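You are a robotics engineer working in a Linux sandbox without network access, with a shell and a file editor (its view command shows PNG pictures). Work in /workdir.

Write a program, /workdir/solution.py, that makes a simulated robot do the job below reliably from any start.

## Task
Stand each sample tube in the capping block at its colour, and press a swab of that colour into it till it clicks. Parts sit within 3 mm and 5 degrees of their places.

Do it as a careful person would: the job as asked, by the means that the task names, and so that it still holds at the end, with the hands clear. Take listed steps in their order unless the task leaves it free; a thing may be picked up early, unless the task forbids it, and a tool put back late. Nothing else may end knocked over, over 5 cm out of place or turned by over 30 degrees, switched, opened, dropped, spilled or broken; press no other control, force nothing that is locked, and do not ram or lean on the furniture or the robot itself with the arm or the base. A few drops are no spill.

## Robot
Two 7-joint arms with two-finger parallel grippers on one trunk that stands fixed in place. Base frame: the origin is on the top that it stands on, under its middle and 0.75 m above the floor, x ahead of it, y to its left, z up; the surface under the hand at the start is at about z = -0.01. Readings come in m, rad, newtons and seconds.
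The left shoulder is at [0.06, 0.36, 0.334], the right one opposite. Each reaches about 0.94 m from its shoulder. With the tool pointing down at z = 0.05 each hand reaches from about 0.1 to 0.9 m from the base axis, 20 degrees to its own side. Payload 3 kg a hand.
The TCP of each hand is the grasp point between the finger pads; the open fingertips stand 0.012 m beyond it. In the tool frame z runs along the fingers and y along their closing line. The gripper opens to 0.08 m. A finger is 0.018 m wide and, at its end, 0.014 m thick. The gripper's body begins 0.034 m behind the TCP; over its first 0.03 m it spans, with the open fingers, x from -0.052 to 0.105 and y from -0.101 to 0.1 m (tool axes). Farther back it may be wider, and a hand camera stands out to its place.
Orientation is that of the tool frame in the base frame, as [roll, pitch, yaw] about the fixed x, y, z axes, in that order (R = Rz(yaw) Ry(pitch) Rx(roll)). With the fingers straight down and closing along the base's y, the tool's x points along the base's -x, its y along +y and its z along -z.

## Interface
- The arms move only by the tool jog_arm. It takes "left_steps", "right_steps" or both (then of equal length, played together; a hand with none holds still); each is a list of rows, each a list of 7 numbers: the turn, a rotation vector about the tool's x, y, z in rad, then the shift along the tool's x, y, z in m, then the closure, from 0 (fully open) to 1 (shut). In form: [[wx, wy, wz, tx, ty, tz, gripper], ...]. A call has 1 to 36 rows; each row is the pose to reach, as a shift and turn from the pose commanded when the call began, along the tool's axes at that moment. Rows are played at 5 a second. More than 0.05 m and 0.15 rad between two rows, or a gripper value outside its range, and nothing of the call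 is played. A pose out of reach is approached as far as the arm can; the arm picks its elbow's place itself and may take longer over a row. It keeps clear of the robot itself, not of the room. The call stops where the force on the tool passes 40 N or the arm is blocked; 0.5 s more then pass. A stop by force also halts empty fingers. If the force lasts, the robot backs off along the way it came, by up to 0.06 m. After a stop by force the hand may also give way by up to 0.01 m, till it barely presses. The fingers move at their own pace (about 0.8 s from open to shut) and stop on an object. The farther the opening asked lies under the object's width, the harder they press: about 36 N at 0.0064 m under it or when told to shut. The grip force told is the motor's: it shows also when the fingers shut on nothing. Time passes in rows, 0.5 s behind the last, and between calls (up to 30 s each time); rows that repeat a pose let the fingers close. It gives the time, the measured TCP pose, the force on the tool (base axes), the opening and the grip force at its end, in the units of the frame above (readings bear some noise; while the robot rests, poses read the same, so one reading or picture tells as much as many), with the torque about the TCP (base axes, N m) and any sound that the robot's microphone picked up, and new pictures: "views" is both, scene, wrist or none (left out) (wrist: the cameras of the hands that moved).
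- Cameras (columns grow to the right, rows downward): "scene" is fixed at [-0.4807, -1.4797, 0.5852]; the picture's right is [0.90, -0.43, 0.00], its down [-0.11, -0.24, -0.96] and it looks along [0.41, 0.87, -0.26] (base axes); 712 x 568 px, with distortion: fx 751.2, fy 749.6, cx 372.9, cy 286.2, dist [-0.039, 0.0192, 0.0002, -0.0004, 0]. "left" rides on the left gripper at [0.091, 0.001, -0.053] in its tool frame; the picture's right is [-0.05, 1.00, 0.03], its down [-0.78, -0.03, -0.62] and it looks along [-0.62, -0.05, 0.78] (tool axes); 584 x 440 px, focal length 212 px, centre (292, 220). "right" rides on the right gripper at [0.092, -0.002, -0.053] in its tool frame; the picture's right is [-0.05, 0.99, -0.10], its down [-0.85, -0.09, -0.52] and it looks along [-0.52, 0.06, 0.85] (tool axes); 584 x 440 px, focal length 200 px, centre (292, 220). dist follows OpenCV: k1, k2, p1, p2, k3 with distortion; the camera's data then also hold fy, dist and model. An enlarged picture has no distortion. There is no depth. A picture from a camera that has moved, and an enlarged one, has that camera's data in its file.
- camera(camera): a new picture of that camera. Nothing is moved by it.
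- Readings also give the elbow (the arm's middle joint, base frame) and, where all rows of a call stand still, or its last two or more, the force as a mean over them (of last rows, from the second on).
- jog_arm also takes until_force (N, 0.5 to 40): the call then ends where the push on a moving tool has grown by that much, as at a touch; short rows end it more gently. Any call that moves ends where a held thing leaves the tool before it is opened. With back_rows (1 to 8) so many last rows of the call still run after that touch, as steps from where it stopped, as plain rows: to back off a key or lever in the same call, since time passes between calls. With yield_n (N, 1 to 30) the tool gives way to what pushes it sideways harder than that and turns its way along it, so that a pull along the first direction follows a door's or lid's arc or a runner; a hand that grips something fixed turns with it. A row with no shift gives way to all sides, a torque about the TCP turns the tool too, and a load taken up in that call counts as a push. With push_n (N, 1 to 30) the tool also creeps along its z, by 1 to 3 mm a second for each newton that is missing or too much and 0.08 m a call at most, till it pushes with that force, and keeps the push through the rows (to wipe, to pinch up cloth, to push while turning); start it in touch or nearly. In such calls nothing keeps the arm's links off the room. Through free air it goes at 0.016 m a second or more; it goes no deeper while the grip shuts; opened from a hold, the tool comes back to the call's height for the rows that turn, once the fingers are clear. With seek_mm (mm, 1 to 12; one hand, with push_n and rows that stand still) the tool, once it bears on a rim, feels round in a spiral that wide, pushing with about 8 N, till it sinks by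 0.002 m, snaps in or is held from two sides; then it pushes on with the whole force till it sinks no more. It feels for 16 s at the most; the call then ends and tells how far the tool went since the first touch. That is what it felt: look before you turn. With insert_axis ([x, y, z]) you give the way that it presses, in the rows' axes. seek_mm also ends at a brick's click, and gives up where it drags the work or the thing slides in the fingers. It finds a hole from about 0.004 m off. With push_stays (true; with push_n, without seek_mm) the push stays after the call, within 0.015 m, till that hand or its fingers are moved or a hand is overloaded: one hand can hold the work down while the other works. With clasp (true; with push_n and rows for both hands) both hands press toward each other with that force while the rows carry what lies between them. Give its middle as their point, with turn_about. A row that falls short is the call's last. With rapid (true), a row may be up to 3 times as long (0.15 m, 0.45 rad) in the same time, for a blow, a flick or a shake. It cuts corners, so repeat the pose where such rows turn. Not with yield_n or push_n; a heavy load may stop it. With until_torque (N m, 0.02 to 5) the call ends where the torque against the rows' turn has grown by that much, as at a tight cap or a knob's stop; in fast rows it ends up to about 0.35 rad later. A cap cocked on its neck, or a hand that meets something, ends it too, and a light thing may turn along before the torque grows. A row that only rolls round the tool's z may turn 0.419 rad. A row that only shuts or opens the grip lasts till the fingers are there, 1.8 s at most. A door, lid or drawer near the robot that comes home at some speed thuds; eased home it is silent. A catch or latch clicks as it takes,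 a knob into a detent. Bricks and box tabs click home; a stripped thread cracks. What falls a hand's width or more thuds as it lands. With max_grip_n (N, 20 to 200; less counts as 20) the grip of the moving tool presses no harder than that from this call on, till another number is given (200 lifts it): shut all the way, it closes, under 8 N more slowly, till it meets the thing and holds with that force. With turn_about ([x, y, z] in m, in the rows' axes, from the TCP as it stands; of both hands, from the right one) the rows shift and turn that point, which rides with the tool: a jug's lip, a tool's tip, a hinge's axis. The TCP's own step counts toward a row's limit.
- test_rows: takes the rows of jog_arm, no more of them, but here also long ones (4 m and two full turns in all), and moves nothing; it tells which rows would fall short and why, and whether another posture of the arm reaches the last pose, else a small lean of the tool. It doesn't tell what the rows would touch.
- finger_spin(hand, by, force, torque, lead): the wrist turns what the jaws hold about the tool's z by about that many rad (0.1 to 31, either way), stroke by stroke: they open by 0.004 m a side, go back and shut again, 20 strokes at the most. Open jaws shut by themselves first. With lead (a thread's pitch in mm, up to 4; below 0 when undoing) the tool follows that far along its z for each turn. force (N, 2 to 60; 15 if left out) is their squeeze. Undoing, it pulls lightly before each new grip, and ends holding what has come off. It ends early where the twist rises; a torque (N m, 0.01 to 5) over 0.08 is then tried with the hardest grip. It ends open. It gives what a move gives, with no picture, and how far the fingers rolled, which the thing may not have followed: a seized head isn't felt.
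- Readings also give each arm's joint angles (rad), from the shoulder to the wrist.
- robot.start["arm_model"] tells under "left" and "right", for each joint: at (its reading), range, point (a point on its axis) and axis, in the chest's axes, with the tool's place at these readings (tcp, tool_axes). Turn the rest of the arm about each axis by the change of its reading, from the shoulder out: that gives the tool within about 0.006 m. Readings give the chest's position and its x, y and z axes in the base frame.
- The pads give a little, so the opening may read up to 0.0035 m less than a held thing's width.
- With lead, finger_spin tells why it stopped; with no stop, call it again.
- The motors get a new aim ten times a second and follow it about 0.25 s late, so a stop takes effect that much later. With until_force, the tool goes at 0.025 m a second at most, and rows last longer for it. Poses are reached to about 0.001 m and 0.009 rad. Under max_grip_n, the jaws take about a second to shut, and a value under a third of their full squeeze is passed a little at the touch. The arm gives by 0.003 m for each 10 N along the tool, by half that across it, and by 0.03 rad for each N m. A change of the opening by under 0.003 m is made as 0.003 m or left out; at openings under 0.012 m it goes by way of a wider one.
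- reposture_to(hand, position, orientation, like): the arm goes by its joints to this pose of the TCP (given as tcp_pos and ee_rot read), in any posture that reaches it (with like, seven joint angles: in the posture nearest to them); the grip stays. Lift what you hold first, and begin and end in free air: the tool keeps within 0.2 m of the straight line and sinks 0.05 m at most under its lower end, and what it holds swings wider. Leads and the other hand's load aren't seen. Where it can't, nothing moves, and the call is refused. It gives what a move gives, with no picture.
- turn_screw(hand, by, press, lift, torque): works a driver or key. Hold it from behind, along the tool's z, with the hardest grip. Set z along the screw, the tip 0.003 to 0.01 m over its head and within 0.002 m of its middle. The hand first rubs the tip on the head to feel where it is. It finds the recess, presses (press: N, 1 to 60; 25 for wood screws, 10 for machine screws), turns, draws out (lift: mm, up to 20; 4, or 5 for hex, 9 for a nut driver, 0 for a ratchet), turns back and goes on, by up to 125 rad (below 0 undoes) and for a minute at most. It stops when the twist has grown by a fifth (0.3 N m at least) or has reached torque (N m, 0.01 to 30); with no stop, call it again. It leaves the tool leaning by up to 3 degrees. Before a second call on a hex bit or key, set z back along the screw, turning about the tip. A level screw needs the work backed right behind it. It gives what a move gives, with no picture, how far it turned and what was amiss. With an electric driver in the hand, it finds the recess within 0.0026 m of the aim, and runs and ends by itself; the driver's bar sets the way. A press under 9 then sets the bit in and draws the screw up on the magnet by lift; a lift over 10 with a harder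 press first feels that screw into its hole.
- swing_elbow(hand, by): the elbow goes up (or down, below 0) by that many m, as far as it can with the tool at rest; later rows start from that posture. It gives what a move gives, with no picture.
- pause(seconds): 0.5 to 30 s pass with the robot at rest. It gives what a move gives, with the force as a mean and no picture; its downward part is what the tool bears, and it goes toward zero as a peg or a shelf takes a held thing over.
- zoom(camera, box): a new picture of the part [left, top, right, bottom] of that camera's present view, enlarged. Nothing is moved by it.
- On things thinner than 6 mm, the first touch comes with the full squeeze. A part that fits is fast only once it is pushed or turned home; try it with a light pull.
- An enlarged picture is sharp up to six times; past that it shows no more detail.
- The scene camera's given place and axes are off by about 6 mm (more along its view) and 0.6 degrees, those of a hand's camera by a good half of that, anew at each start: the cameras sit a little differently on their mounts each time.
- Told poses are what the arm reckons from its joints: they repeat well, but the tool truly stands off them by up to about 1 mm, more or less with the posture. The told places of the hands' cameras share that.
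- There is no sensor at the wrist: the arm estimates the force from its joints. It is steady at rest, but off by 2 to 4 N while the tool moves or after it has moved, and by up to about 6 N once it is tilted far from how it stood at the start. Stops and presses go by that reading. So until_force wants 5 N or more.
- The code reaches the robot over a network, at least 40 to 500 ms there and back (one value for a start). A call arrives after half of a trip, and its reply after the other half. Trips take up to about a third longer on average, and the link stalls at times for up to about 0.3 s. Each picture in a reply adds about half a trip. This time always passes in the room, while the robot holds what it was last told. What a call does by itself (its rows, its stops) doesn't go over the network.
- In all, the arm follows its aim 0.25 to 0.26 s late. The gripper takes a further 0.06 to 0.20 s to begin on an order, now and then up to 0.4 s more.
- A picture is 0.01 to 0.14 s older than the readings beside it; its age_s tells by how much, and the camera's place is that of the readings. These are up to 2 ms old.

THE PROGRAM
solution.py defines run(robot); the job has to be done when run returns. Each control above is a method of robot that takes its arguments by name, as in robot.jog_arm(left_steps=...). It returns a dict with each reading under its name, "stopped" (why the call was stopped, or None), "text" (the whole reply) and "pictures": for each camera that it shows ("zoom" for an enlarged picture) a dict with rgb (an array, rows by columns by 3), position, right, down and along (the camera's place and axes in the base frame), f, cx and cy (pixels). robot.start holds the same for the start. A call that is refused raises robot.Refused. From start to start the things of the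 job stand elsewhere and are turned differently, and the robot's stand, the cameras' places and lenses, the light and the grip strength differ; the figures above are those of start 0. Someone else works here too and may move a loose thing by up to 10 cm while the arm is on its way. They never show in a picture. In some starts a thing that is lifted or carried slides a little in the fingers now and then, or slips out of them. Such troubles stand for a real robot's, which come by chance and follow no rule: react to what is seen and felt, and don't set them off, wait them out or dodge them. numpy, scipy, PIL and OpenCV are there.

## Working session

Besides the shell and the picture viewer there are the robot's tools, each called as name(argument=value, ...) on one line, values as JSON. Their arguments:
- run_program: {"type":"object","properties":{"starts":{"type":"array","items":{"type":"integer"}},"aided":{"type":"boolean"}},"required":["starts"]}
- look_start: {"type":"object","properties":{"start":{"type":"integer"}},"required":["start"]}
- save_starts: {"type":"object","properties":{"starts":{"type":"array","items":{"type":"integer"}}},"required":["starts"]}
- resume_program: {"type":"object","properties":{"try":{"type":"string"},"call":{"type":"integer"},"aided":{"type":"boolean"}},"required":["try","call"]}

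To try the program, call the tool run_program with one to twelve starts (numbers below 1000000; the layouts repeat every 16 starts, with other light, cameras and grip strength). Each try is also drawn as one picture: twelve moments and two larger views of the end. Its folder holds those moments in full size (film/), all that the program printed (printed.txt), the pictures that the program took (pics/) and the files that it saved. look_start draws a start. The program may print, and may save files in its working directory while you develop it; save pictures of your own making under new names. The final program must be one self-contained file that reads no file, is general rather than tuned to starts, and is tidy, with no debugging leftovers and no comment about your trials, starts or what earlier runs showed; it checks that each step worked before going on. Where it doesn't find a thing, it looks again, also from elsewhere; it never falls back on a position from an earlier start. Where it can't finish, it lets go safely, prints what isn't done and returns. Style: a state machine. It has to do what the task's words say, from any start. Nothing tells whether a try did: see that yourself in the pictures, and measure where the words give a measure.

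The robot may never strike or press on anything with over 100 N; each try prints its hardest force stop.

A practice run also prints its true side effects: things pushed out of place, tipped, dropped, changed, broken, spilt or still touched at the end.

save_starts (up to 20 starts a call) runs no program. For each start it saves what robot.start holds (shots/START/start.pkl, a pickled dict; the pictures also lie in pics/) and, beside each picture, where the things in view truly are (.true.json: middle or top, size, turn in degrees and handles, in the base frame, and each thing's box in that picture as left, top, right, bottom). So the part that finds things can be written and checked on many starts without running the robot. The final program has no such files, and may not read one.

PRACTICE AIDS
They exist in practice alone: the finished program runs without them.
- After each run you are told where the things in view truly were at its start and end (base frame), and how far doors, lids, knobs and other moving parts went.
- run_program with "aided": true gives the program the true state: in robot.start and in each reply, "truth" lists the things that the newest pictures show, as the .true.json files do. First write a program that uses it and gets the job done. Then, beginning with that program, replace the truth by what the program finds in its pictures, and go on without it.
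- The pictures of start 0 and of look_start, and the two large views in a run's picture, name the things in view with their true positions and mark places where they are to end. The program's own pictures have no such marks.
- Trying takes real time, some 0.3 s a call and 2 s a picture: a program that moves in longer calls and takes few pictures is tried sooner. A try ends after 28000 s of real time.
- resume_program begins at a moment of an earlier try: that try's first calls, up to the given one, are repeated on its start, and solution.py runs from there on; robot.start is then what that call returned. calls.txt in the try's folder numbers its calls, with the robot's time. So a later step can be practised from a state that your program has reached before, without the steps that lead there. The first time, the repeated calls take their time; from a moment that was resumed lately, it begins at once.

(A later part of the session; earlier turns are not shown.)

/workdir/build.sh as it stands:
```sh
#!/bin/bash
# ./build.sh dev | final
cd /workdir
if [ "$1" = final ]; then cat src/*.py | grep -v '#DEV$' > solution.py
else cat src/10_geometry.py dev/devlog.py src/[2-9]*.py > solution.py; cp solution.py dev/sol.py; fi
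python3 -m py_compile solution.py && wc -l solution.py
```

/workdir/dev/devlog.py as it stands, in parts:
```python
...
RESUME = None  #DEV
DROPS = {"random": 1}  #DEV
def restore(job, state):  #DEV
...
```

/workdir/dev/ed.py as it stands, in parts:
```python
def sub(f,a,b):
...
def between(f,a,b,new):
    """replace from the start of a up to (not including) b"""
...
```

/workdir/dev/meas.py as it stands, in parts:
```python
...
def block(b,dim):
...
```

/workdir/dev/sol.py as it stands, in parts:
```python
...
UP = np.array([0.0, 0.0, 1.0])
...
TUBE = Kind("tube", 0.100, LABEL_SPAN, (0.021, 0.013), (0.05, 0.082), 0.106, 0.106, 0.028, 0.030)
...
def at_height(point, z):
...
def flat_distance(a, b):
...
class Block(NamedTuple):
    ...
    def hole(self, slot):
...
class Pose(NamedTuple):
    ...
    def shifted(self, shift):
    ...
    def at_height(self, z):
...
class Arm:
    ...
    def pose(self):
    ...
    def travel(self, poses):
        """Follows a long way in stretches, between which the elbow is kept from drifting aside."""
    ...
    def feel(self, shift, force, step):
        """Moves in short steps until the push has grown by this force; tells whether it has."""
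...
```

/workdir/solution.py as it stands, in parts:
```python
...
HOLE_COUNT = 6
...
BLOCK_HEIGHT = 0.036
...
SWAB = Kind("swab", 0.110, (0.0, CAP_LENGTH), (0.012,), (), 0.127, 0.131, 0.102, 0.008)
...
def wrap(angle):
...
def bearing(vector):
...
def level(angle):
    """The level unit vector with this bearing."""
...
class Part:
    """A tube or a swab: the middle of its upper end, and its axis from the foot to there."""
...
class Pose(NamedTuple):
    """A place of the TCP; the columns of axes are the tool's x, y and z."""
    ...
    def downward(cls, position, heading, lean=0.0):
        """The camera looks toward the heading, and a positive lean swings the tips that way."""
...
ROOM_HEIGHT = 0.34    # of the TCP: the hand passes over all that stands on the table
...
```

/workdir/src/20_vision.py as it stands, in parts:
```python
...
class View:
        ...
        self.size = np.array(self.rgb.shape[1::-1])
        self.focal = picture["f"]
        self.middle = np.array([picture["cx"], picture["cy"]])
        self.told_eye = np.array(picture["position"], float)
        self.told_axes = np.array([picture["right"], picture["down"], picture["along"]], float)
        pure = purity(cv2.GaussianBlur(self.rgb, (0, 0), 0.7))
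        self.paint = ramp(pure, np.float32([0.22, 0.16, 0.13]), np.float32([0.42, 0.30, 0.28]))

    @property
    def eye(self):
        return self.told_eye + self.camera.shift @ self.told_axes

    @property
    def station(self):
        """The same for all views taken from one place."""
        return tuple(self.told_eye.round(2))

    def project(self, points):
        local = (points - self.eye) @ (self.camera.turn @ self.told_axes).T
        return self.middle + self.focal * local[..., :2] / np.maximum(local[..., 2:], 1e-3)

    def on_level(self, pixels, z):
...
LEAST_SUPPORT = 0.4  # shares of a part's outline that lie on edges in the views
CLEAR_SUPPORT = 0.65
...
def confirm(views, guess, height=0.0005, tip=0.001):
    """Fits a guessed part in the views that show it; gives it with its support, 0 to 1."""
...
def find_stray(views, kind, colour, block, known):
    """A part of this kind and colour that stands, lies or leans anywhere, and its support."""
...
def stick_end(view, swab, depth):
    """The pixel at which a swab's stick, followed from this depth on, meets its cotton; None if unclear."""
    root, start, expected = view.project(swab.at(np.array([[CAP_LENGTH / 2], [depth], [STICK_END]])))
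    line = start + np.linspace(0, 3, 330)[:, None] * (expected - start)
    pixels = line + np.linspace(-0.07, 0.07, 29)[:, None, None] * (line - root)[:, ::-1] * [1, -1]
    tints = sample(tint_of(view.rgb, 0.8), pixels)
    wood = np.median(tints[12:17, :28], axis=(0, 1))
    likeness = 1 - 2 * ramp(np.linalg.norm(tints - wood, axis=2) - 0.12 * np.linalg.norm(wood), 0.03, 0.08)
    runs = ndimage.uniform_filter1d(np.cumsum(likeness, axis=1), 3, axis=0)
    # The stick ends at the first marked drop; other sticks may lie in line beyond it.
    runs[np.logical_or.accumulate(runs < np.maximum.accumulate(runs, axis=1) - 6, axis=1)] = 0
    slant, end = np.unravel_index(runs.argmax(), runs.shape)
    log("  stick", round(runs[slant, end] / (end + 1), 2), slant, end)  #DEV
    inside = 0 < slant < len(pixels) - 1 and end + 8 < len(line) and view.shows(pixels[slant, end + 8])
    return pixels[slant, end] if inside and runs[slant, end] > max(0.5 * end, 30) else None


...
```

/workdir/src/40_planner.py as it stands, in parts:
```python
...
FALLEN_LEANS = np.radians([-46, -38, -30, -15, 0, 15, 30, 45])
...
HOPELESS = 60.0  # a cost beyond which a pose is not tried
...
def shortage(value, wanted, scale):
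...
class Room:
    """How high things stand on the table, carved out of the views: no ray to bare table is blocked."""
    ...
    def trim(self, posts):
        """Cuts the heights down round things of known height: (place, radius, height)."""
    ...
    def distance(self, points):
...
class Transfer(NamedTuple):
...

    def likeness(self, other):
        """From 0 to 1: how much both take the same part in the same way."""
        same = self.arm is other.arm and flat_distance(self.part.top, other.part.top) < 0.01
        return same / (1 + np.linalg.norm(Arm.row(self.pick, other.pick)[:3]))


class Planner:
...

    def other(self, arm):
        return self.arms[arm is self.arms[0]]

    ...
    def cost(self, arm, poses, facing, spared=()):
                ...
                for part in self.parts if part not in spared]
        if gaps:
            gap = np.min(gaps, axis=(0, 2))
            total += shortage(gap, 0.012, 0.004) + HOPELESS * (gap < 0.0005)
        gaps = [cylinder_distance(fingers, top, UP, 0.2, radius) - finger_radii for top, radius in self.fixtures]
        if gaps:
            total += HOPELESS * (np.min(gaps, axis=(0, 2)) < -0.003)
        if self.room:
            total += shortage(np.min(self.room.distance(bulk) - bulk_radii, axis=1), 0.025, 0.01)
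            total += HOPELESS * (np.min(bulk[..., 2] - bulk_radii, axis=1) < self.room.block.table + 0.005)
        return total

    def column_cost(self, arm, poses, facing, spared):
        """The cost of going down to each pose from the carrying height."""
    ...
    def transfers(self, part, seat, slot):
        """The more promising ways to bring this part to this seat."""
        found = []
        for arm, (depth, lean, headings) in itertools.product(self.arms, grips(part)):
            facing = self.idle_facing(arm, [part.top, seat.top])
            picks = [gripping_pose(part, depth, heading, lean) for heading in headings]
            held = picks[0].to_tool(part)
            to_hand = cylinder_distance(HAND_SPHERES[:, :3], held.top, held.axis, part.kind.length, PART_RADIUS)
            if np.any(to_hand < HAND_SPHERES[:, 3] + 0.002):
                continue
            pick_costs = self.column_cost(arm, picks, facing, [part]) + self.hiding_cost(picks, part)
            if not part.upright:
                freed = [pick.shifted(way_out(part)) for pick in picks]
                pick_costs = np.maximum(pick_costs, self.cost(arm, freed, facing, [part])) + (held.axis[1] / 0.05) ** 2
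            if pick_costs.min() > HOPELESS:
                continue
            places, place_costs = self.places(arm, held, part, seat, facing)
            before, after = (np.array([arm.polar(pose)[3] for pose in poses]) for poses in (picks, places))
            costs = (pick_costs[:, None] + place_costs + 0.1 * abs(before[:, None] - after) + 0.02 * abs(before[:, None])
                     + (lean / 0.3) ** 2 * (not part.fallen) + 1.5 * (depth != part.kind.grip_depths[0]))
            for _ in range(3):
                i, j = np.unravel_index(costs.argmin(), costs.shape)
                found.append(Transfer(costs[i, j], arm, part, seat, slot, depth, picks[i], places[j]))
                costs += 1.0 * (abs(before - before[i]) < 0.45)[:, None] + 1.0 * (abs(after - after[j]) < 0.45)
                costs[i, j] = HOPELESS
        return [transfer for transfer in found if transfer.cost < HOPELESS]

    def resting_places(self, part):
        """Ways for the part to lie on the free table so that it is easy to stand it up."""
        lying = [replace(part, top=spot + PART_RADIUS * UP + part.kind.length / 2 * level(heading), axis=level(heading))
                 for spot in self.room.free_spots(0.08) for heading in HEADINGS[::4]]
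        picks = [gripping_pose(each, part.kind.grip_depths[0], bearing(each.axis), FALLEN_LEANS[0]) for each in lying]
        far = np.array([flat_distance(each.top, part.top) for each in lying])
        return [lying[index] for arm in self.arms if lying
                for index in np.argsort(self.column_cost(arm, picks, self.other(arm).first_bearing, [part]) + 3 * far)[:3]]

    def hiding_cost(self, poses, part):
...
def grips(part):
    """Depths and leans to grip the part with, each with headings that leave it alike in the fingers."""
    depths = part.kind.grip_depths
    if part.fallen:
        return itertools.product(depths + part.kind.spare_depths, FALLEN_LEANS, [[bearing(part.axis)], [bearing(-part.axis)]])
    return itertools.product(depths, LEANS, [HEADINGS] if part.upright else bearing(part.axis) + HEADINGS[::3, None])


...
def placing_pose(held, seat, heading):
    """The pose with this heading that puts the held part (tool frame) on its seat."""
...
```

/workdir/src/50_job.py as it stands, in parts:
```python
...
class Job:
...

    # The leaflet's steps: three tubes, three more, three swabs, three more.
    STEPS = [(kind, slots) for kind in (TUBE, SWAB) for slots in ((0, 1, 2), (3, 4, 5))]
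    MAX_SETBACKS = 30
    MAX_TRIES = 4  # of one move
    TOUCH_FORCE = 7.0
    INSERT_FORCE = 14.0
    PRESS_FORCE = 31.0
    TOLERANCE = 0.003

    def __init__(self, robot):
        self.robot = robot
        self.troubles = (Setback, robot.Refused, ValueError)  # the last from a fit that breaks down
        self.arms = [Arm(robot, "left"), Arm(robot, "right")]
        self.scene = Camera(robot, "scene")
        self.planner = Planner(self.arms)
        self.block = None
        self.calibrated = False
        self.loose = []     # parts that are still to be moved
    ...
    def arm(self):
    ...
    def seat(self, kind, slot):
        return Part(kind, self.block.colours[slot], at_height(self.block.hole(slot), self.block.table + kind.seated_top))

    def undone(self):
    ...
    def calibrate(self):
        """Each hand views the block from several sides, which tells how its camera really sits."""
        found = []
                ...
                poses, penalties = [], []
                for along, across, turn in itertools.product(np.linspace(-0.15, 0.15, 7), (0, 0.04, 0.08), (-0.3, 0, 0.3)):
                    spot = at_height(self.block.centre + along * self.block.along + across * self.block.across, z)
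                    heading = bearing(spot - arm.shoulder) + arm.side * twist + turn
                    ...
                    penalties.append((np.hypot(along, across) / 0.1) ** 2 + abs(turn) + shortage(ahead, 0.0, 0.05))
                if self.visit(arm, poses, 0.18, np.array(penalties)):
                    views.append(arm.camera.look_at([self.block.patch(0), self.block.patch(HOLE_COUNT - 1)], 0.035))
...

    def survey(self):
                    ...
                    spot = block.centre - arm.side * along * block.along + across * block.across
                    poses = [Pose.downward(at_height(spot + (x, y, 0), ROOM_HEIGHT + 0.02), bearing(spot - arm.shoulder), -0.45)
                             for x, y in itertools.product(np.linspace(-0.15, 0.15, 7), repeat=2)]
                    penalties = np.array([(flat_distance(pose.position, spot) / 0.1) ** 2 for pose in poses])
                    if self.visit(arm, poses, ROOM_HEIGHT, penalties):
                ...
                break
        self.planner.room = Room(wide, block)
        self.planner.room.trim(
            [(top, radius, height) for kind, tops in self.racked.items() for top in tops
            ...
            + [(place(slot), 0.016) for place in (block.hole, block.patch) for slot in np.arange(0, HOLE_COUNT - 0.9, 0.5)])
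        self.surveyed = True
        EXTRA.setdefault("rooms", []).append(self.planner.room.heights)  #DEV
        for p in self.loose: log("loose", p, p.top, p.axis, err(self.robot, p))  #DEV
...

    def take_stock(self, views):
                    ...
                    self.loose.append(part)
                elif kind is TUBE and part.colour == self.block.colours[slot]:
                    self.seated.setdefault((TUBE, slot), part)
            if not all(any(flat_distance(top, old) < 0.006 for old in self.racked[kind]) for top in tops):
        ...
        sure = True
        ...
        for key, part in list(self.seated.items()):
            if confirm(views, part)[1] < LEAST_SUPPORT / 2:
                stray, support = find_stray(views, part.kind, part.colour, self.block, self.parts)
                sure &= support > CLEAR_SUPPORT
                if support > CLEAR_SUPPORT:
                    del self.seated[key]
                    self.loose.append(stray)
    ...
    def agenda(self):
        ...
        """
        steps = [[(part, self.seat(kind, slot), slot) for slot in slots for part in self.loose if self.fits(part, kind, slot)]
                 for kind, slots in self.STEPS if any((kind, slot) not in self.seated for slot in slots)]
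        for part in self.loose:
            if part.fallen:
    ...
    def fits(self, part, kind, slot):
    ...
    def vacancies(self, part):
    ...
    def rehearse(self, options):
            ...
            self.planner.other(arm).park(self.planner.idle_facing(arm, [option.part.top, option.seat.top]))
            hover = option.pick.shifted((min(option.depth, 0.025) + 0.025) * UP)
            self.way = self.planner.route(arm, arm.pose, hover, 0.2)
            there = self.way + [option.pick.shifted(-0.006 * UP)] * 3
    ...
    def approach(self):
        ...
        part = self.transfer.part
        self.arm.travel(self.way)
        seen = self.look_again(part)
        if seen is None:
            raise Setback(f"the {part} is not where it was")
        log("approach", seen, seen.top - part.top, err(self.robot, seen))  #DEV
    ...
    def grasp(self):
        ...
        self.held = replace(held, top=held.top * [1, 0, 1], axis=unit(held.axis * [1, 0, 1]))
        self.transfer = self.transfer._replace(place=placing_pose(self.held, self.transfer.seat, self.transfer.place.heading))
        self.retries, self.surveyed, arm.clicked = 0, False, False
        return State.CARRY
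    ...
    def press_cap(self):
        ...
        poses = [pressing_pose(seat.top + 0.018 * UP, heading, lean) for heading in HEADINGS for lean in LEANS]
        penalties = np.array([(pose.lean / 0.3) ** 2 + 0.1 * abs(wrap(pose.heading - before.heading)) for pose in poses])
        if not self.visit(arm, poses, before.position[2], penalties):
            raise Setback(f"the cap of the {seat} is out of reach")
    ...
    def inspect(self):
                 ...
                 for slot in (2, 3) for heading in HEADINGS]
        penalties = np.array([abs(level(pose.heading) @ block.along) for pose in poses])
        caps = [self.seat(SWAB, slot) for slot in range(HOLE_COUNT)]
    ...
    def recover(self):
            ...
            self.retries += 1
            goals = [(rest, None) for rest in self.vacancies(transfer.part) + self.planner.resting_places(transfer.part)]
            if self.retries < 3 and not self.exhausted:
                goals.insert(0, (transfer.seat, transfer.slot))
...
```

```bash
cd /workdir && rm -rf /tmp/src_019 && cp -r src /tmp/src_019 && python3 - <<'E'
import sys; sys.path.insert(0,'dev')
from ed import *
sub('src/40_planner.py','''            total += shortage(np.min(self.room.distance(bulk) - bulk_radii, axis=1), 0.025, 0.01)
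''','''            gap = np.min(self.room.distance(bulk) - bulk_radii, axis=1)
            total += shortage(gap, 0.025, 0.01) + HOPELESS * (gap < -0.01)
''')
sub('src/50_job.py','''            hover = option.pick.shifted((min(option.depth, 0.025) + 0.025) * UP)
''','''            hover = option.pick.at_height(0.18 if option.part.fallen else option.hover_height)
''')
sub('src/50_job.py','''        self.arm.travel(self.way)
        seen''','''        self.arm.travel(self.way)
        if part.fallen:
            self.arm.feel((self.transfer.hover_height - self.arm.pose.position[2]) * UP, self.TOUCH_FORCE, 0.005)
        seen''')
sub('src/40_planner.py','''    def likeness(self, other):''','''    @property
    def hover_height(self):
        """From where the hand looks at the part before it takes it."""
        return self.pick.position[2] + min(self.depth, 0.025) + 0.025

    def likeness(self, other):''')
sub('src/50_job.py','''                elif kind is TUBE and part.colour == self.block.colours[slot]:
                    self.seated''','''                elif (kind is TUBE and part.colour == self.block.colours[slot]
                      and flat_distance(part.top, self.block.hole(slot)) < 1.5 * self.TOLERANCE):
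                    self.seated''')
sub('src/50_job.py','''            if confirm(views, part)[1] < LEAST_SUPPORT / 2:
                stray, support = find_stray(views, part.kind, part.colour, self.block, self.parts)
                sure &= support > CLEAR_SUPPORT
                if support > CLEAR_SUPPORT:
''','''            if confirm(views, part)[1] < LEAST_SUPPORT:
                others = [other for other in self.parts if other is not part]
                stray, support = find_stray(views, part.kind, part.colour, self.block, others)
                sure &= support > CLEAR_SUPPORT
                if support > CLEAR_SUPPORT and np.linalg.norm(stray.top - part.top) > 2 * self.TOLERANCE:
''')
sub('src/20_vision.py','np.linspace(-0.07, 0.07, 29)','np.linspace(-0.04, 0.04, 17)')
sub('src/20_vision.py','tints[12:17, :28]','tints[6:11, :28]')
E
./build.sh dev && python3 dev/t_held.py 015 016 017 018 019 && OMP_NUM_THREADS=1 python3 dev/t_stray.py 019_start37 019_start39 019_start40 | cut -c1-250
```

```text
1934 solution.py
018_start37 534 lean 0.72 true tilt 11 [ 4.   0.6 -1.7  3.9] ['0.74', '1.0 6 124']
018_start37 856 lean 0.0 true tilt 47 None ['0.17', '0.74', '1.0 16 128']
018_start37 859 lean 0.01 true tilt 48 None ['0.13', '0.57', '0.99 16 116']
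018_start37 862 lean 0.01 true tilt 48 None ['0.17', '0.65', '1.0 16 127']
018_start37 923 lean -0.42 true tilt 22 None ['0.78', '0.85 3 252']
018_start37 1026 lean 0.9 true tilt 3 [-2.9  0.4 -0.8  0.3] ['0.57', '1.0 10 107']
019_start33 692 lean 0.98 true tilt 176 None ['0.83', '0.92 16 218']
019_start33 760 lean 1.08 true tilt 2 [-2.4  0.5 -0.2  0.1] ['0.65', '1.0 7 108']
019_start37 797 lean 0.84 true tilt 4 [2.3 0.2 1.2 1.4] ['0.74', '1.0 9 120']
019_start37 915 lean -0.27 true tilt 1 [-0.8  0.6  2.2  0.1] ['1.0', '1.0 10 110']
207 [-0.43  0.02  0.03  0.46] [1.51 0.75 1.61 0.91]
-1 -0.3 11 [-0.75 -0.13  0.43  0.89] [1.13 0.72 1.71 1.08]
-0.3 -0.1 43 [-0.59  0.21  0.5   0.77] [2.09 1.03 2.21 1.01]
-0.1 0.1 112 [-0.29  0.04 -0.13  0.46] [1.31 0.93 1.88 0.87]
0.1 0.3 24 [-0.37 -0.18  0.07  0.44] [1.02 0.77 1.29 0.65]
0.3 0.6 7 [-0.95 -0.11  0.6   0.24] [1.68 0.64 0.96 0.26]
0.6 2 10 [-1.73  0.17 -0.25  0.14] [4.   0.64 1.7  3.87]
019_start37 #108 st4 False n=8 73s red tube [0.555 0.307 0.098] ERR [-0.1 -0.1 -1.7] tilt 13.1/13
019_start37 #108 st5 True n=12 14s 
019_start37 #192 st4 True n=12 15s 
019_start37 #284 st4 False n=11 50s red tube [0.312 0.206 0.131] ERR [-0.2  0.3  0.3] tilt 0.4/0
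019_start37 #284 st10 True n=12 21s red tube [0.311 0.206 0.131] ERR [-0.5  0.2 -0. ] tilt 0.3/0
019_start37 #404 st4 False n=12 35s red swab [0.463 0.214 0.005] ERR [-0.4 -0.1  0.6] tilt 89.3/90; red tube [0.312 0.206 0.131] ERR [-0.3  0.1  0.3] tilt 0.3/0
019_start37 #468 st4 False n=12 35s red swab [0.447 0.181 0.005] ERR [-0.5  0.1  1.6] tilt 90.5/90; red tube [0.312 0.206 0.131] ERR [-0.4  0.2  0.1] tilt 0.3/0
019_start37 #514 st4 False n=12 34s red swab [0.446 0.128 0.006] ERR [-0.4  0.2  2.1] tilt 90.5/90; red tube [0.312 0.206 0.131] ERR [-0.4  0.1  0.3] tilt 0.4/0
019_start37 #624 st4 False n=12 30s red tube [0.312 0.206 0.131] ERR [-0.3  0.3  0.3] tilt 0.5/0
019_start37 #721 st4 False n=12 39s green swab [0.455 0.075 0.004] ERR [-0.  -0.8 -0.6] tilt 89.8/90; red tube [0.311 0.206 0.131] ERR [-0.5  0.2  0.2] tilt 0.2/0
019_start37 #856 st4 False n=12 32s red tube [0.312 0.206 0.131] ERR [-0.3  0.2  0.1] tilt 0.2/0
019_start37 #938 st4 False n=12 32s red tube [0.312 0.206 0.131] ERR [-0.2  0.3  0.2] tilt 0.1/0
019_start37 #1013 st4 False n=12 69s 
019_start37 #1013 st5 False n=12 48s red tube [0.312 0.207 0.13 ] ERR [-0.4 -0.4 -1. ] tilt 0.2/0
019_start37 #1097 st4 False n=12 32s red tube [0.311 0.206 0.131] ERR [-0.4 -0.6  0.3] tilt 0.4/0
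019_start39 #93 st4 False n=12 18s 
019_start39 #93 st5 False n=12 18s 
019_start39 #172 st4 False n=11 19s 
019_start39 #172 st10 True n=12 14s 
019_start39 #311 st4 False n=10 17s 
019_start39 #311 st5 False n=10 17s 
019_start39 #398 st4 False n=12 32s red swab [ 0.208 -0.314  0.003] ERR [-64.   40.    6.4] tilt 106.9/101
019_start39 #398 st10 True n=12 19s red swab [ 0.183 -0.302  0.001] ERR [1.2 4.9 4.8] tilt 108.3/101
019_start39 #543 st4 False n=12 31s red swab [ 0.209 -0.314  0.005] ERR [-68.5  36.4  -7.7] tilt 90.2/101
019_start39 #543 st10 True n=12 19s red swab [ 0.181 -0.299  0.004] ERR [-0.9  0.7  1.3] tilt 101.0/101
019_start39 #714 st4 False n=12 27s red swab [ 0.21  -0.314  0.005] ERR [-66.6  36.6  -8.2] tilt 89.9/101
019_start39 #714 st5 True n=12 15s red swab [ 0.209 -0.313  0.006] ERR [-69.6  33.4  -6. ] tilt 91.5/101
019_start39 #774 st4 False n=12 27s red swab [ 0.209 -0.314  0.006] ERR [-68.9  34.4  -7. ] tilt 90.1/101
019_start39 #774 st10 True n=12 32s red swab [ 0.208 -0.316  0.004] ERR [-59.1  44.6  -0. ] tilt 99.2/101
019_start40 #97 st4 True n=12 8s 
019_start40 #182 st4 True n=12 9s 
019_start40 #276 st4 True n=12 9s 
019_start40 #366 st4 True n=12 13s blue swab [ 0.102 -0.122  0.014] ERR [ 0.  -0.1 -1.4] tilt 89.6/90
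019_start40 #473 st4 True n=12 15s blue swab [ 0.102 -0.122  0.015] ERR [ 0.6  1.3 -0.6] tilt 89.7/90
019_start40 #571 st4 False n=12 31s blue swab [ 0.102 -0.122  0.015] ERR [-0.3 -0.4 -1.4] tilt 88.9/90
019_start40 #636 st4 False n=12 30s blue swab [ 0.102 -0.122  0.015] ERR [-0.6 -0.7 -2.7] tilt 87.4/90
```

```bash
cd /workdir && sed -i 's/^DROPS = {"random": 1}/DROPS = {}/' dev/devlog.py && ./build.sh final && (python3 -m pyflakes solution.py 2>&1 | head); awk 'length>120 {print FILENAME": "FNR": "length}' solution.py; grep -n -i "truth\|log(\|EXTRA\|open(\|pickle\|DEV\|trial\|earlier" solution.py; python3 - <<'E'
import ast,re,collections
s=open('/workdir/solution.py').read(); t=ast.parse(s)
names=set()
for n in ast.walk(t):
    if isinstance(n,(ast.FunctionDef,ast.ClassDef)): names.add(n.name)
    if isinstance(n,ast.Assign):
        for x in n.targets:
            for y in ast.walk(x):
                if isinstance(y,ast.Name): names.add(y.id)
                if isinstance(y,ast.Attribute): names.add(y.attr)
    if isinstance(n,ast.AnnAssign): names.add(n.target.id)
c=collections.Counter(re.findall(r'\w+',s))
print([n for n in names if c[n]<2])
E
```

```text
1855 solution.py
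python3.13: No module named pyflakes
solution.py: 1231: 121
solution.py: 1247: 123
solution.py: 1279: 126
solution.py: 1393: 121
solution.py: 1441: 123
solution.py: 1470: 128
solution.py: 1485: 125
solution.py: 1486: 124
solution.py: 1550: 126
solution.py: 1632: 126
solution.py: 1766: 121
solution.py: 1817: 121
212:    levels = np.log(cv2.GaussianBlur(rgb, (0, 0), blur) + 8)
630:    levels = np.log(sample(view.rgb, view.project(part.at(depths) + offsets * side)) + 8)
['thread_swab', 'grasp', 'release', 'carry', 'inspect', 'calibrate', 'survey', 'stand_tube', 'press_cap', 'choose', 'check', 'approach', 'recover', 'logical_or', 'press_swab', 'finish', 'set_down', '__str__']
```

```bash
cd /workdir && python3 - <<'E'
import sys; sys.path.insert(0,'dev')
from ed import *
P='src/40_planner.py'; J='src/50_job.py'
sub(P,'''            costs = (pick_costs[:, None] + place_costs + 0.1 * abs(before[:, None] - after) + 0.02 * abs(before[:, None])
''','''            costs = ((pick_costs + 0.02 * abs(before))[:, None] + place_costs + 0.1 * abs(before[:, None] - after)
''')
sub(P,'''        return [lying[index] for arm in self.arms if lying
                for index in np.argsort(self.column_cost(arm, picks, self.other(arm).first_bearing, [part]) + 3 * far)[:3]]
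''','''        costs = [self.column_cost(arm, picks, self.other(arm).first_bearing, [part]) for arm in self.arms if lying]
        return [lying[index] for cost in costs for index in np.argsort(cost + 3 * far)[:3]]
''')
sub(P,'''        return itertools.product(depths + part.kind.spare_depths, FALLEN_LEANS, [[bearing(part.axis)], [bearing(-part.axis)]])
''','''        headings = [[bearing(part.axis)], [bearing(-part.axis)]]
        return itertools.product(depths + part.kind.spare_depths, FALLEN_LEANS, headings)
''')
sub(J,'''        return Part(kind, self.block.colours[slot], at_height(self.block.hole(slot), self.block.table + kind.seated_top))
''','''        block = self.block
        return Part(kind, block.colours[slot], at_height(block.hole(slot), block.table + kind.seated_top))
''')
sub(J,'''                for along, across, turn in itertools.product(np.linspace(-0.15, 0.15, 7), (0, 0.04, 0.08), (-0.3, 0, 0.3)):
''','''                for along, across, turn in itertools.product(self.SIDESTEPS, (0, 0.04, 0.08), (-0.3, 0, 0.3)):
''')
sub(J,'''                    poses = [Pose.downward(at_height(spot + (x, y, 0), ROOM_HEIGHT + 0.02), bearing(spot - arm.shoulder), -0.45)
                             for x, y in itertools.product(np.linspace(-0.15, 0.15, 7), repeat=2)]
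''','''                    best = Pose.downward(at_height(spot, ROOM_HEIGHT + 0.02), bearing(spot - arm.shoulder), -0.45)
                    poses = [best.shifted((x, y, 0)) for x, y in itertools.product(self.SIDESTEPS, repeat=2)]
''')
sub(J,'''    TOLERANCE = 0.003
''','''    TOLERANCE = 0.003
    SIDESTEPS = np.linspace(-0.15, 0.15, 7)  # from the best place to look from
''')
between(J,'''        self.planner.room = Room(wide, block)
''','''        self.surveyed = True
''','''        self.planner.map_room(wide, block, self.racked)
''')
sub(P,'''    def other(self, arm):''','''    def map_room(self, views, block, racked):
        """Builds the obstacles; racked tells, by kind, where parts have stood in their holders."""
        held_up = [(top, kind.holder_height) for kind, tops in racked.items() for top in tops]
        self.room = Room(views, block)
        self.room.trim([(top, 0.07, SWAB.holder_height) for top, _ in held_up]
                       + [(top, 0.05, height) for top, height in held_up]
                       + [(block.hole(slot), 0.04, BLOCK_HEIGHT) for slot in range(HOLE_COUNT)]
                       + [(arm.shoulder, 0.17, 0.02) for arm in self.arms] + [(np.zeros(3), 0.08, 0.02)])
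        slots = np.linspace(0, HOLE_COUNT - 1, 2 * HOLE_COUNT - 1)
        self.fixtures = ([(at_height(top, block.table + height), 0.026) for top, height in held_up]
                         + [(place(slot), 0.016) for place in (block.hole, block.patch) for slot in slots])

    def other(self, arm):''')
sub(J,'''        steps = [[(part, self.seat(kind, slot), slot) for slot in slots for part in self.loose if self.fits(part, kind, slot)]
''','''        steps = [[(part, self.seat(kind, slot), slot)
                  for slot in slots for part in self.loose if self.fits(part, kind, slot)]
''')
sub(J,'''        self.transfer = self.transfer._replace(place=placing_pose(self.held, self.transfer.seat, self.transfer.place.heading))
''','''        place = placing_pose(self.held, self.transfer.seat, self.transfer.place.heading)
        self.transfer = self.transfer._replace(place=place)
''')
sub(J,'''        penalties = np.array([(pose.lean / 0.3) ** 2 + 0.1 * abs(wrap(pose.heading - before.heading)) for pose in poses])
''','''        penalties = [(pose.lean / 0.3) ** 2 + 0.1 * abs(wrap(pose.heading - before.heading)) for pose in poses]
''')
sub(J,'''            goals = [(rest, None) for rest in self.vacancies(transfer.part) + self.planner.resting_places(transfer.part)]
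''','''            rests = self.vacancies(transfer.part) + self.planner.resting_places(transfer.part)
            goals = [(rest, None) for rest in rests]
''')
sub(J,'poses, 0.18, np.array(penalties))','poses, 0.18, penalties)')
sub(J,'penalties = np.array([(flat_distance(pose.position, spot) / 0.1) ** 2 for pose in poses])','penalties = [(flat_distance(pose.position, spot) / 0.1) ** 2 for pose in poses]')
sub(J,'penalties = np.array([abs(level(pose.heading) @ block.along) for pose in poses])','penalties = [abs(level(pose.heading) @ block.along) for pose in poses]')
E
cat dev/ed.py; ./build.sh final; awk 'length>120 {print FILENAME": "FNR": "length}' solution.py; grep -n -A22 "def survey" solution.py
```

```text
def sub(f,a,b):
    f='/workdir/src/'+f if '/' not in f else f
    s=open(f).read(); assert s.count(a)==1,(f,a,s.count(a)); open(f,'w').write(s.replace(a,b))
def between(f,a,b,new):
    """replace from the start of a up to (not including) b"""
    f='/workdir/src/'+f if '/' not in f else f
    s=open(f).read(); assert s.count(a)==1,(f,a,s.count(a)); i=s.index(a); j=s.index(b,i+1) if b else len(s); open(f,'w').write(s[:i]+new+s[j:])
1865 solution.py
1477:    def survey(self):
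1478-        """Finds the loose parts and maps the room; while parts are missing, from more places."""
1479-        block, wide, close = self.block, [], []
1480-        for stations in ([(0.3, 0.06), (0.04, 0.12)], [(0.2, 0.15), (0.12, -0.06), (0.42, 0.12)]):
1481-            for arm in self.arms:
1482-                self.planner.other(arm).park(self.planner.other(arm).first_bearing)
1483-                for along, across in stations:
1484-                    spot = block.centre - arm.side * along * block.along + across * block.across
1485-                    best = Pose.downward(at_height(spot, ROOM_HEIGHT + 0.02), bearing(spot - arm.shoulder), -0.45)
1486-                    poses = [best.shifted((x, y, 0)) for x, y in itertools.product(self.SIDESTEPS, repeat=2)]
1487-                    penalties = [(flat_distance(pose.position, spot) / 0.1) ** 2 for pose in poses]
1488-                    if self.visit(arm, poses, ROOM_HEIGHT, penalties):
1489-                        wide.append(arm.camera.take())
1490-                        close += [arm.camera.take(*box) for box in colour_clusters(wide[-1], block.table)]
1491-            if self.take_stock(close):
1492-                break
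1493-        self.planner.map_room(wide, block, self.racked)
1494-        self.surveyed = True
1495-        return State.CHOOSE
1496-
1497-    def take_stock(self, views):
1498-        """Works out from the views where each part is; tells whether all were clearly seen."""
1499-        self.loose = []
```

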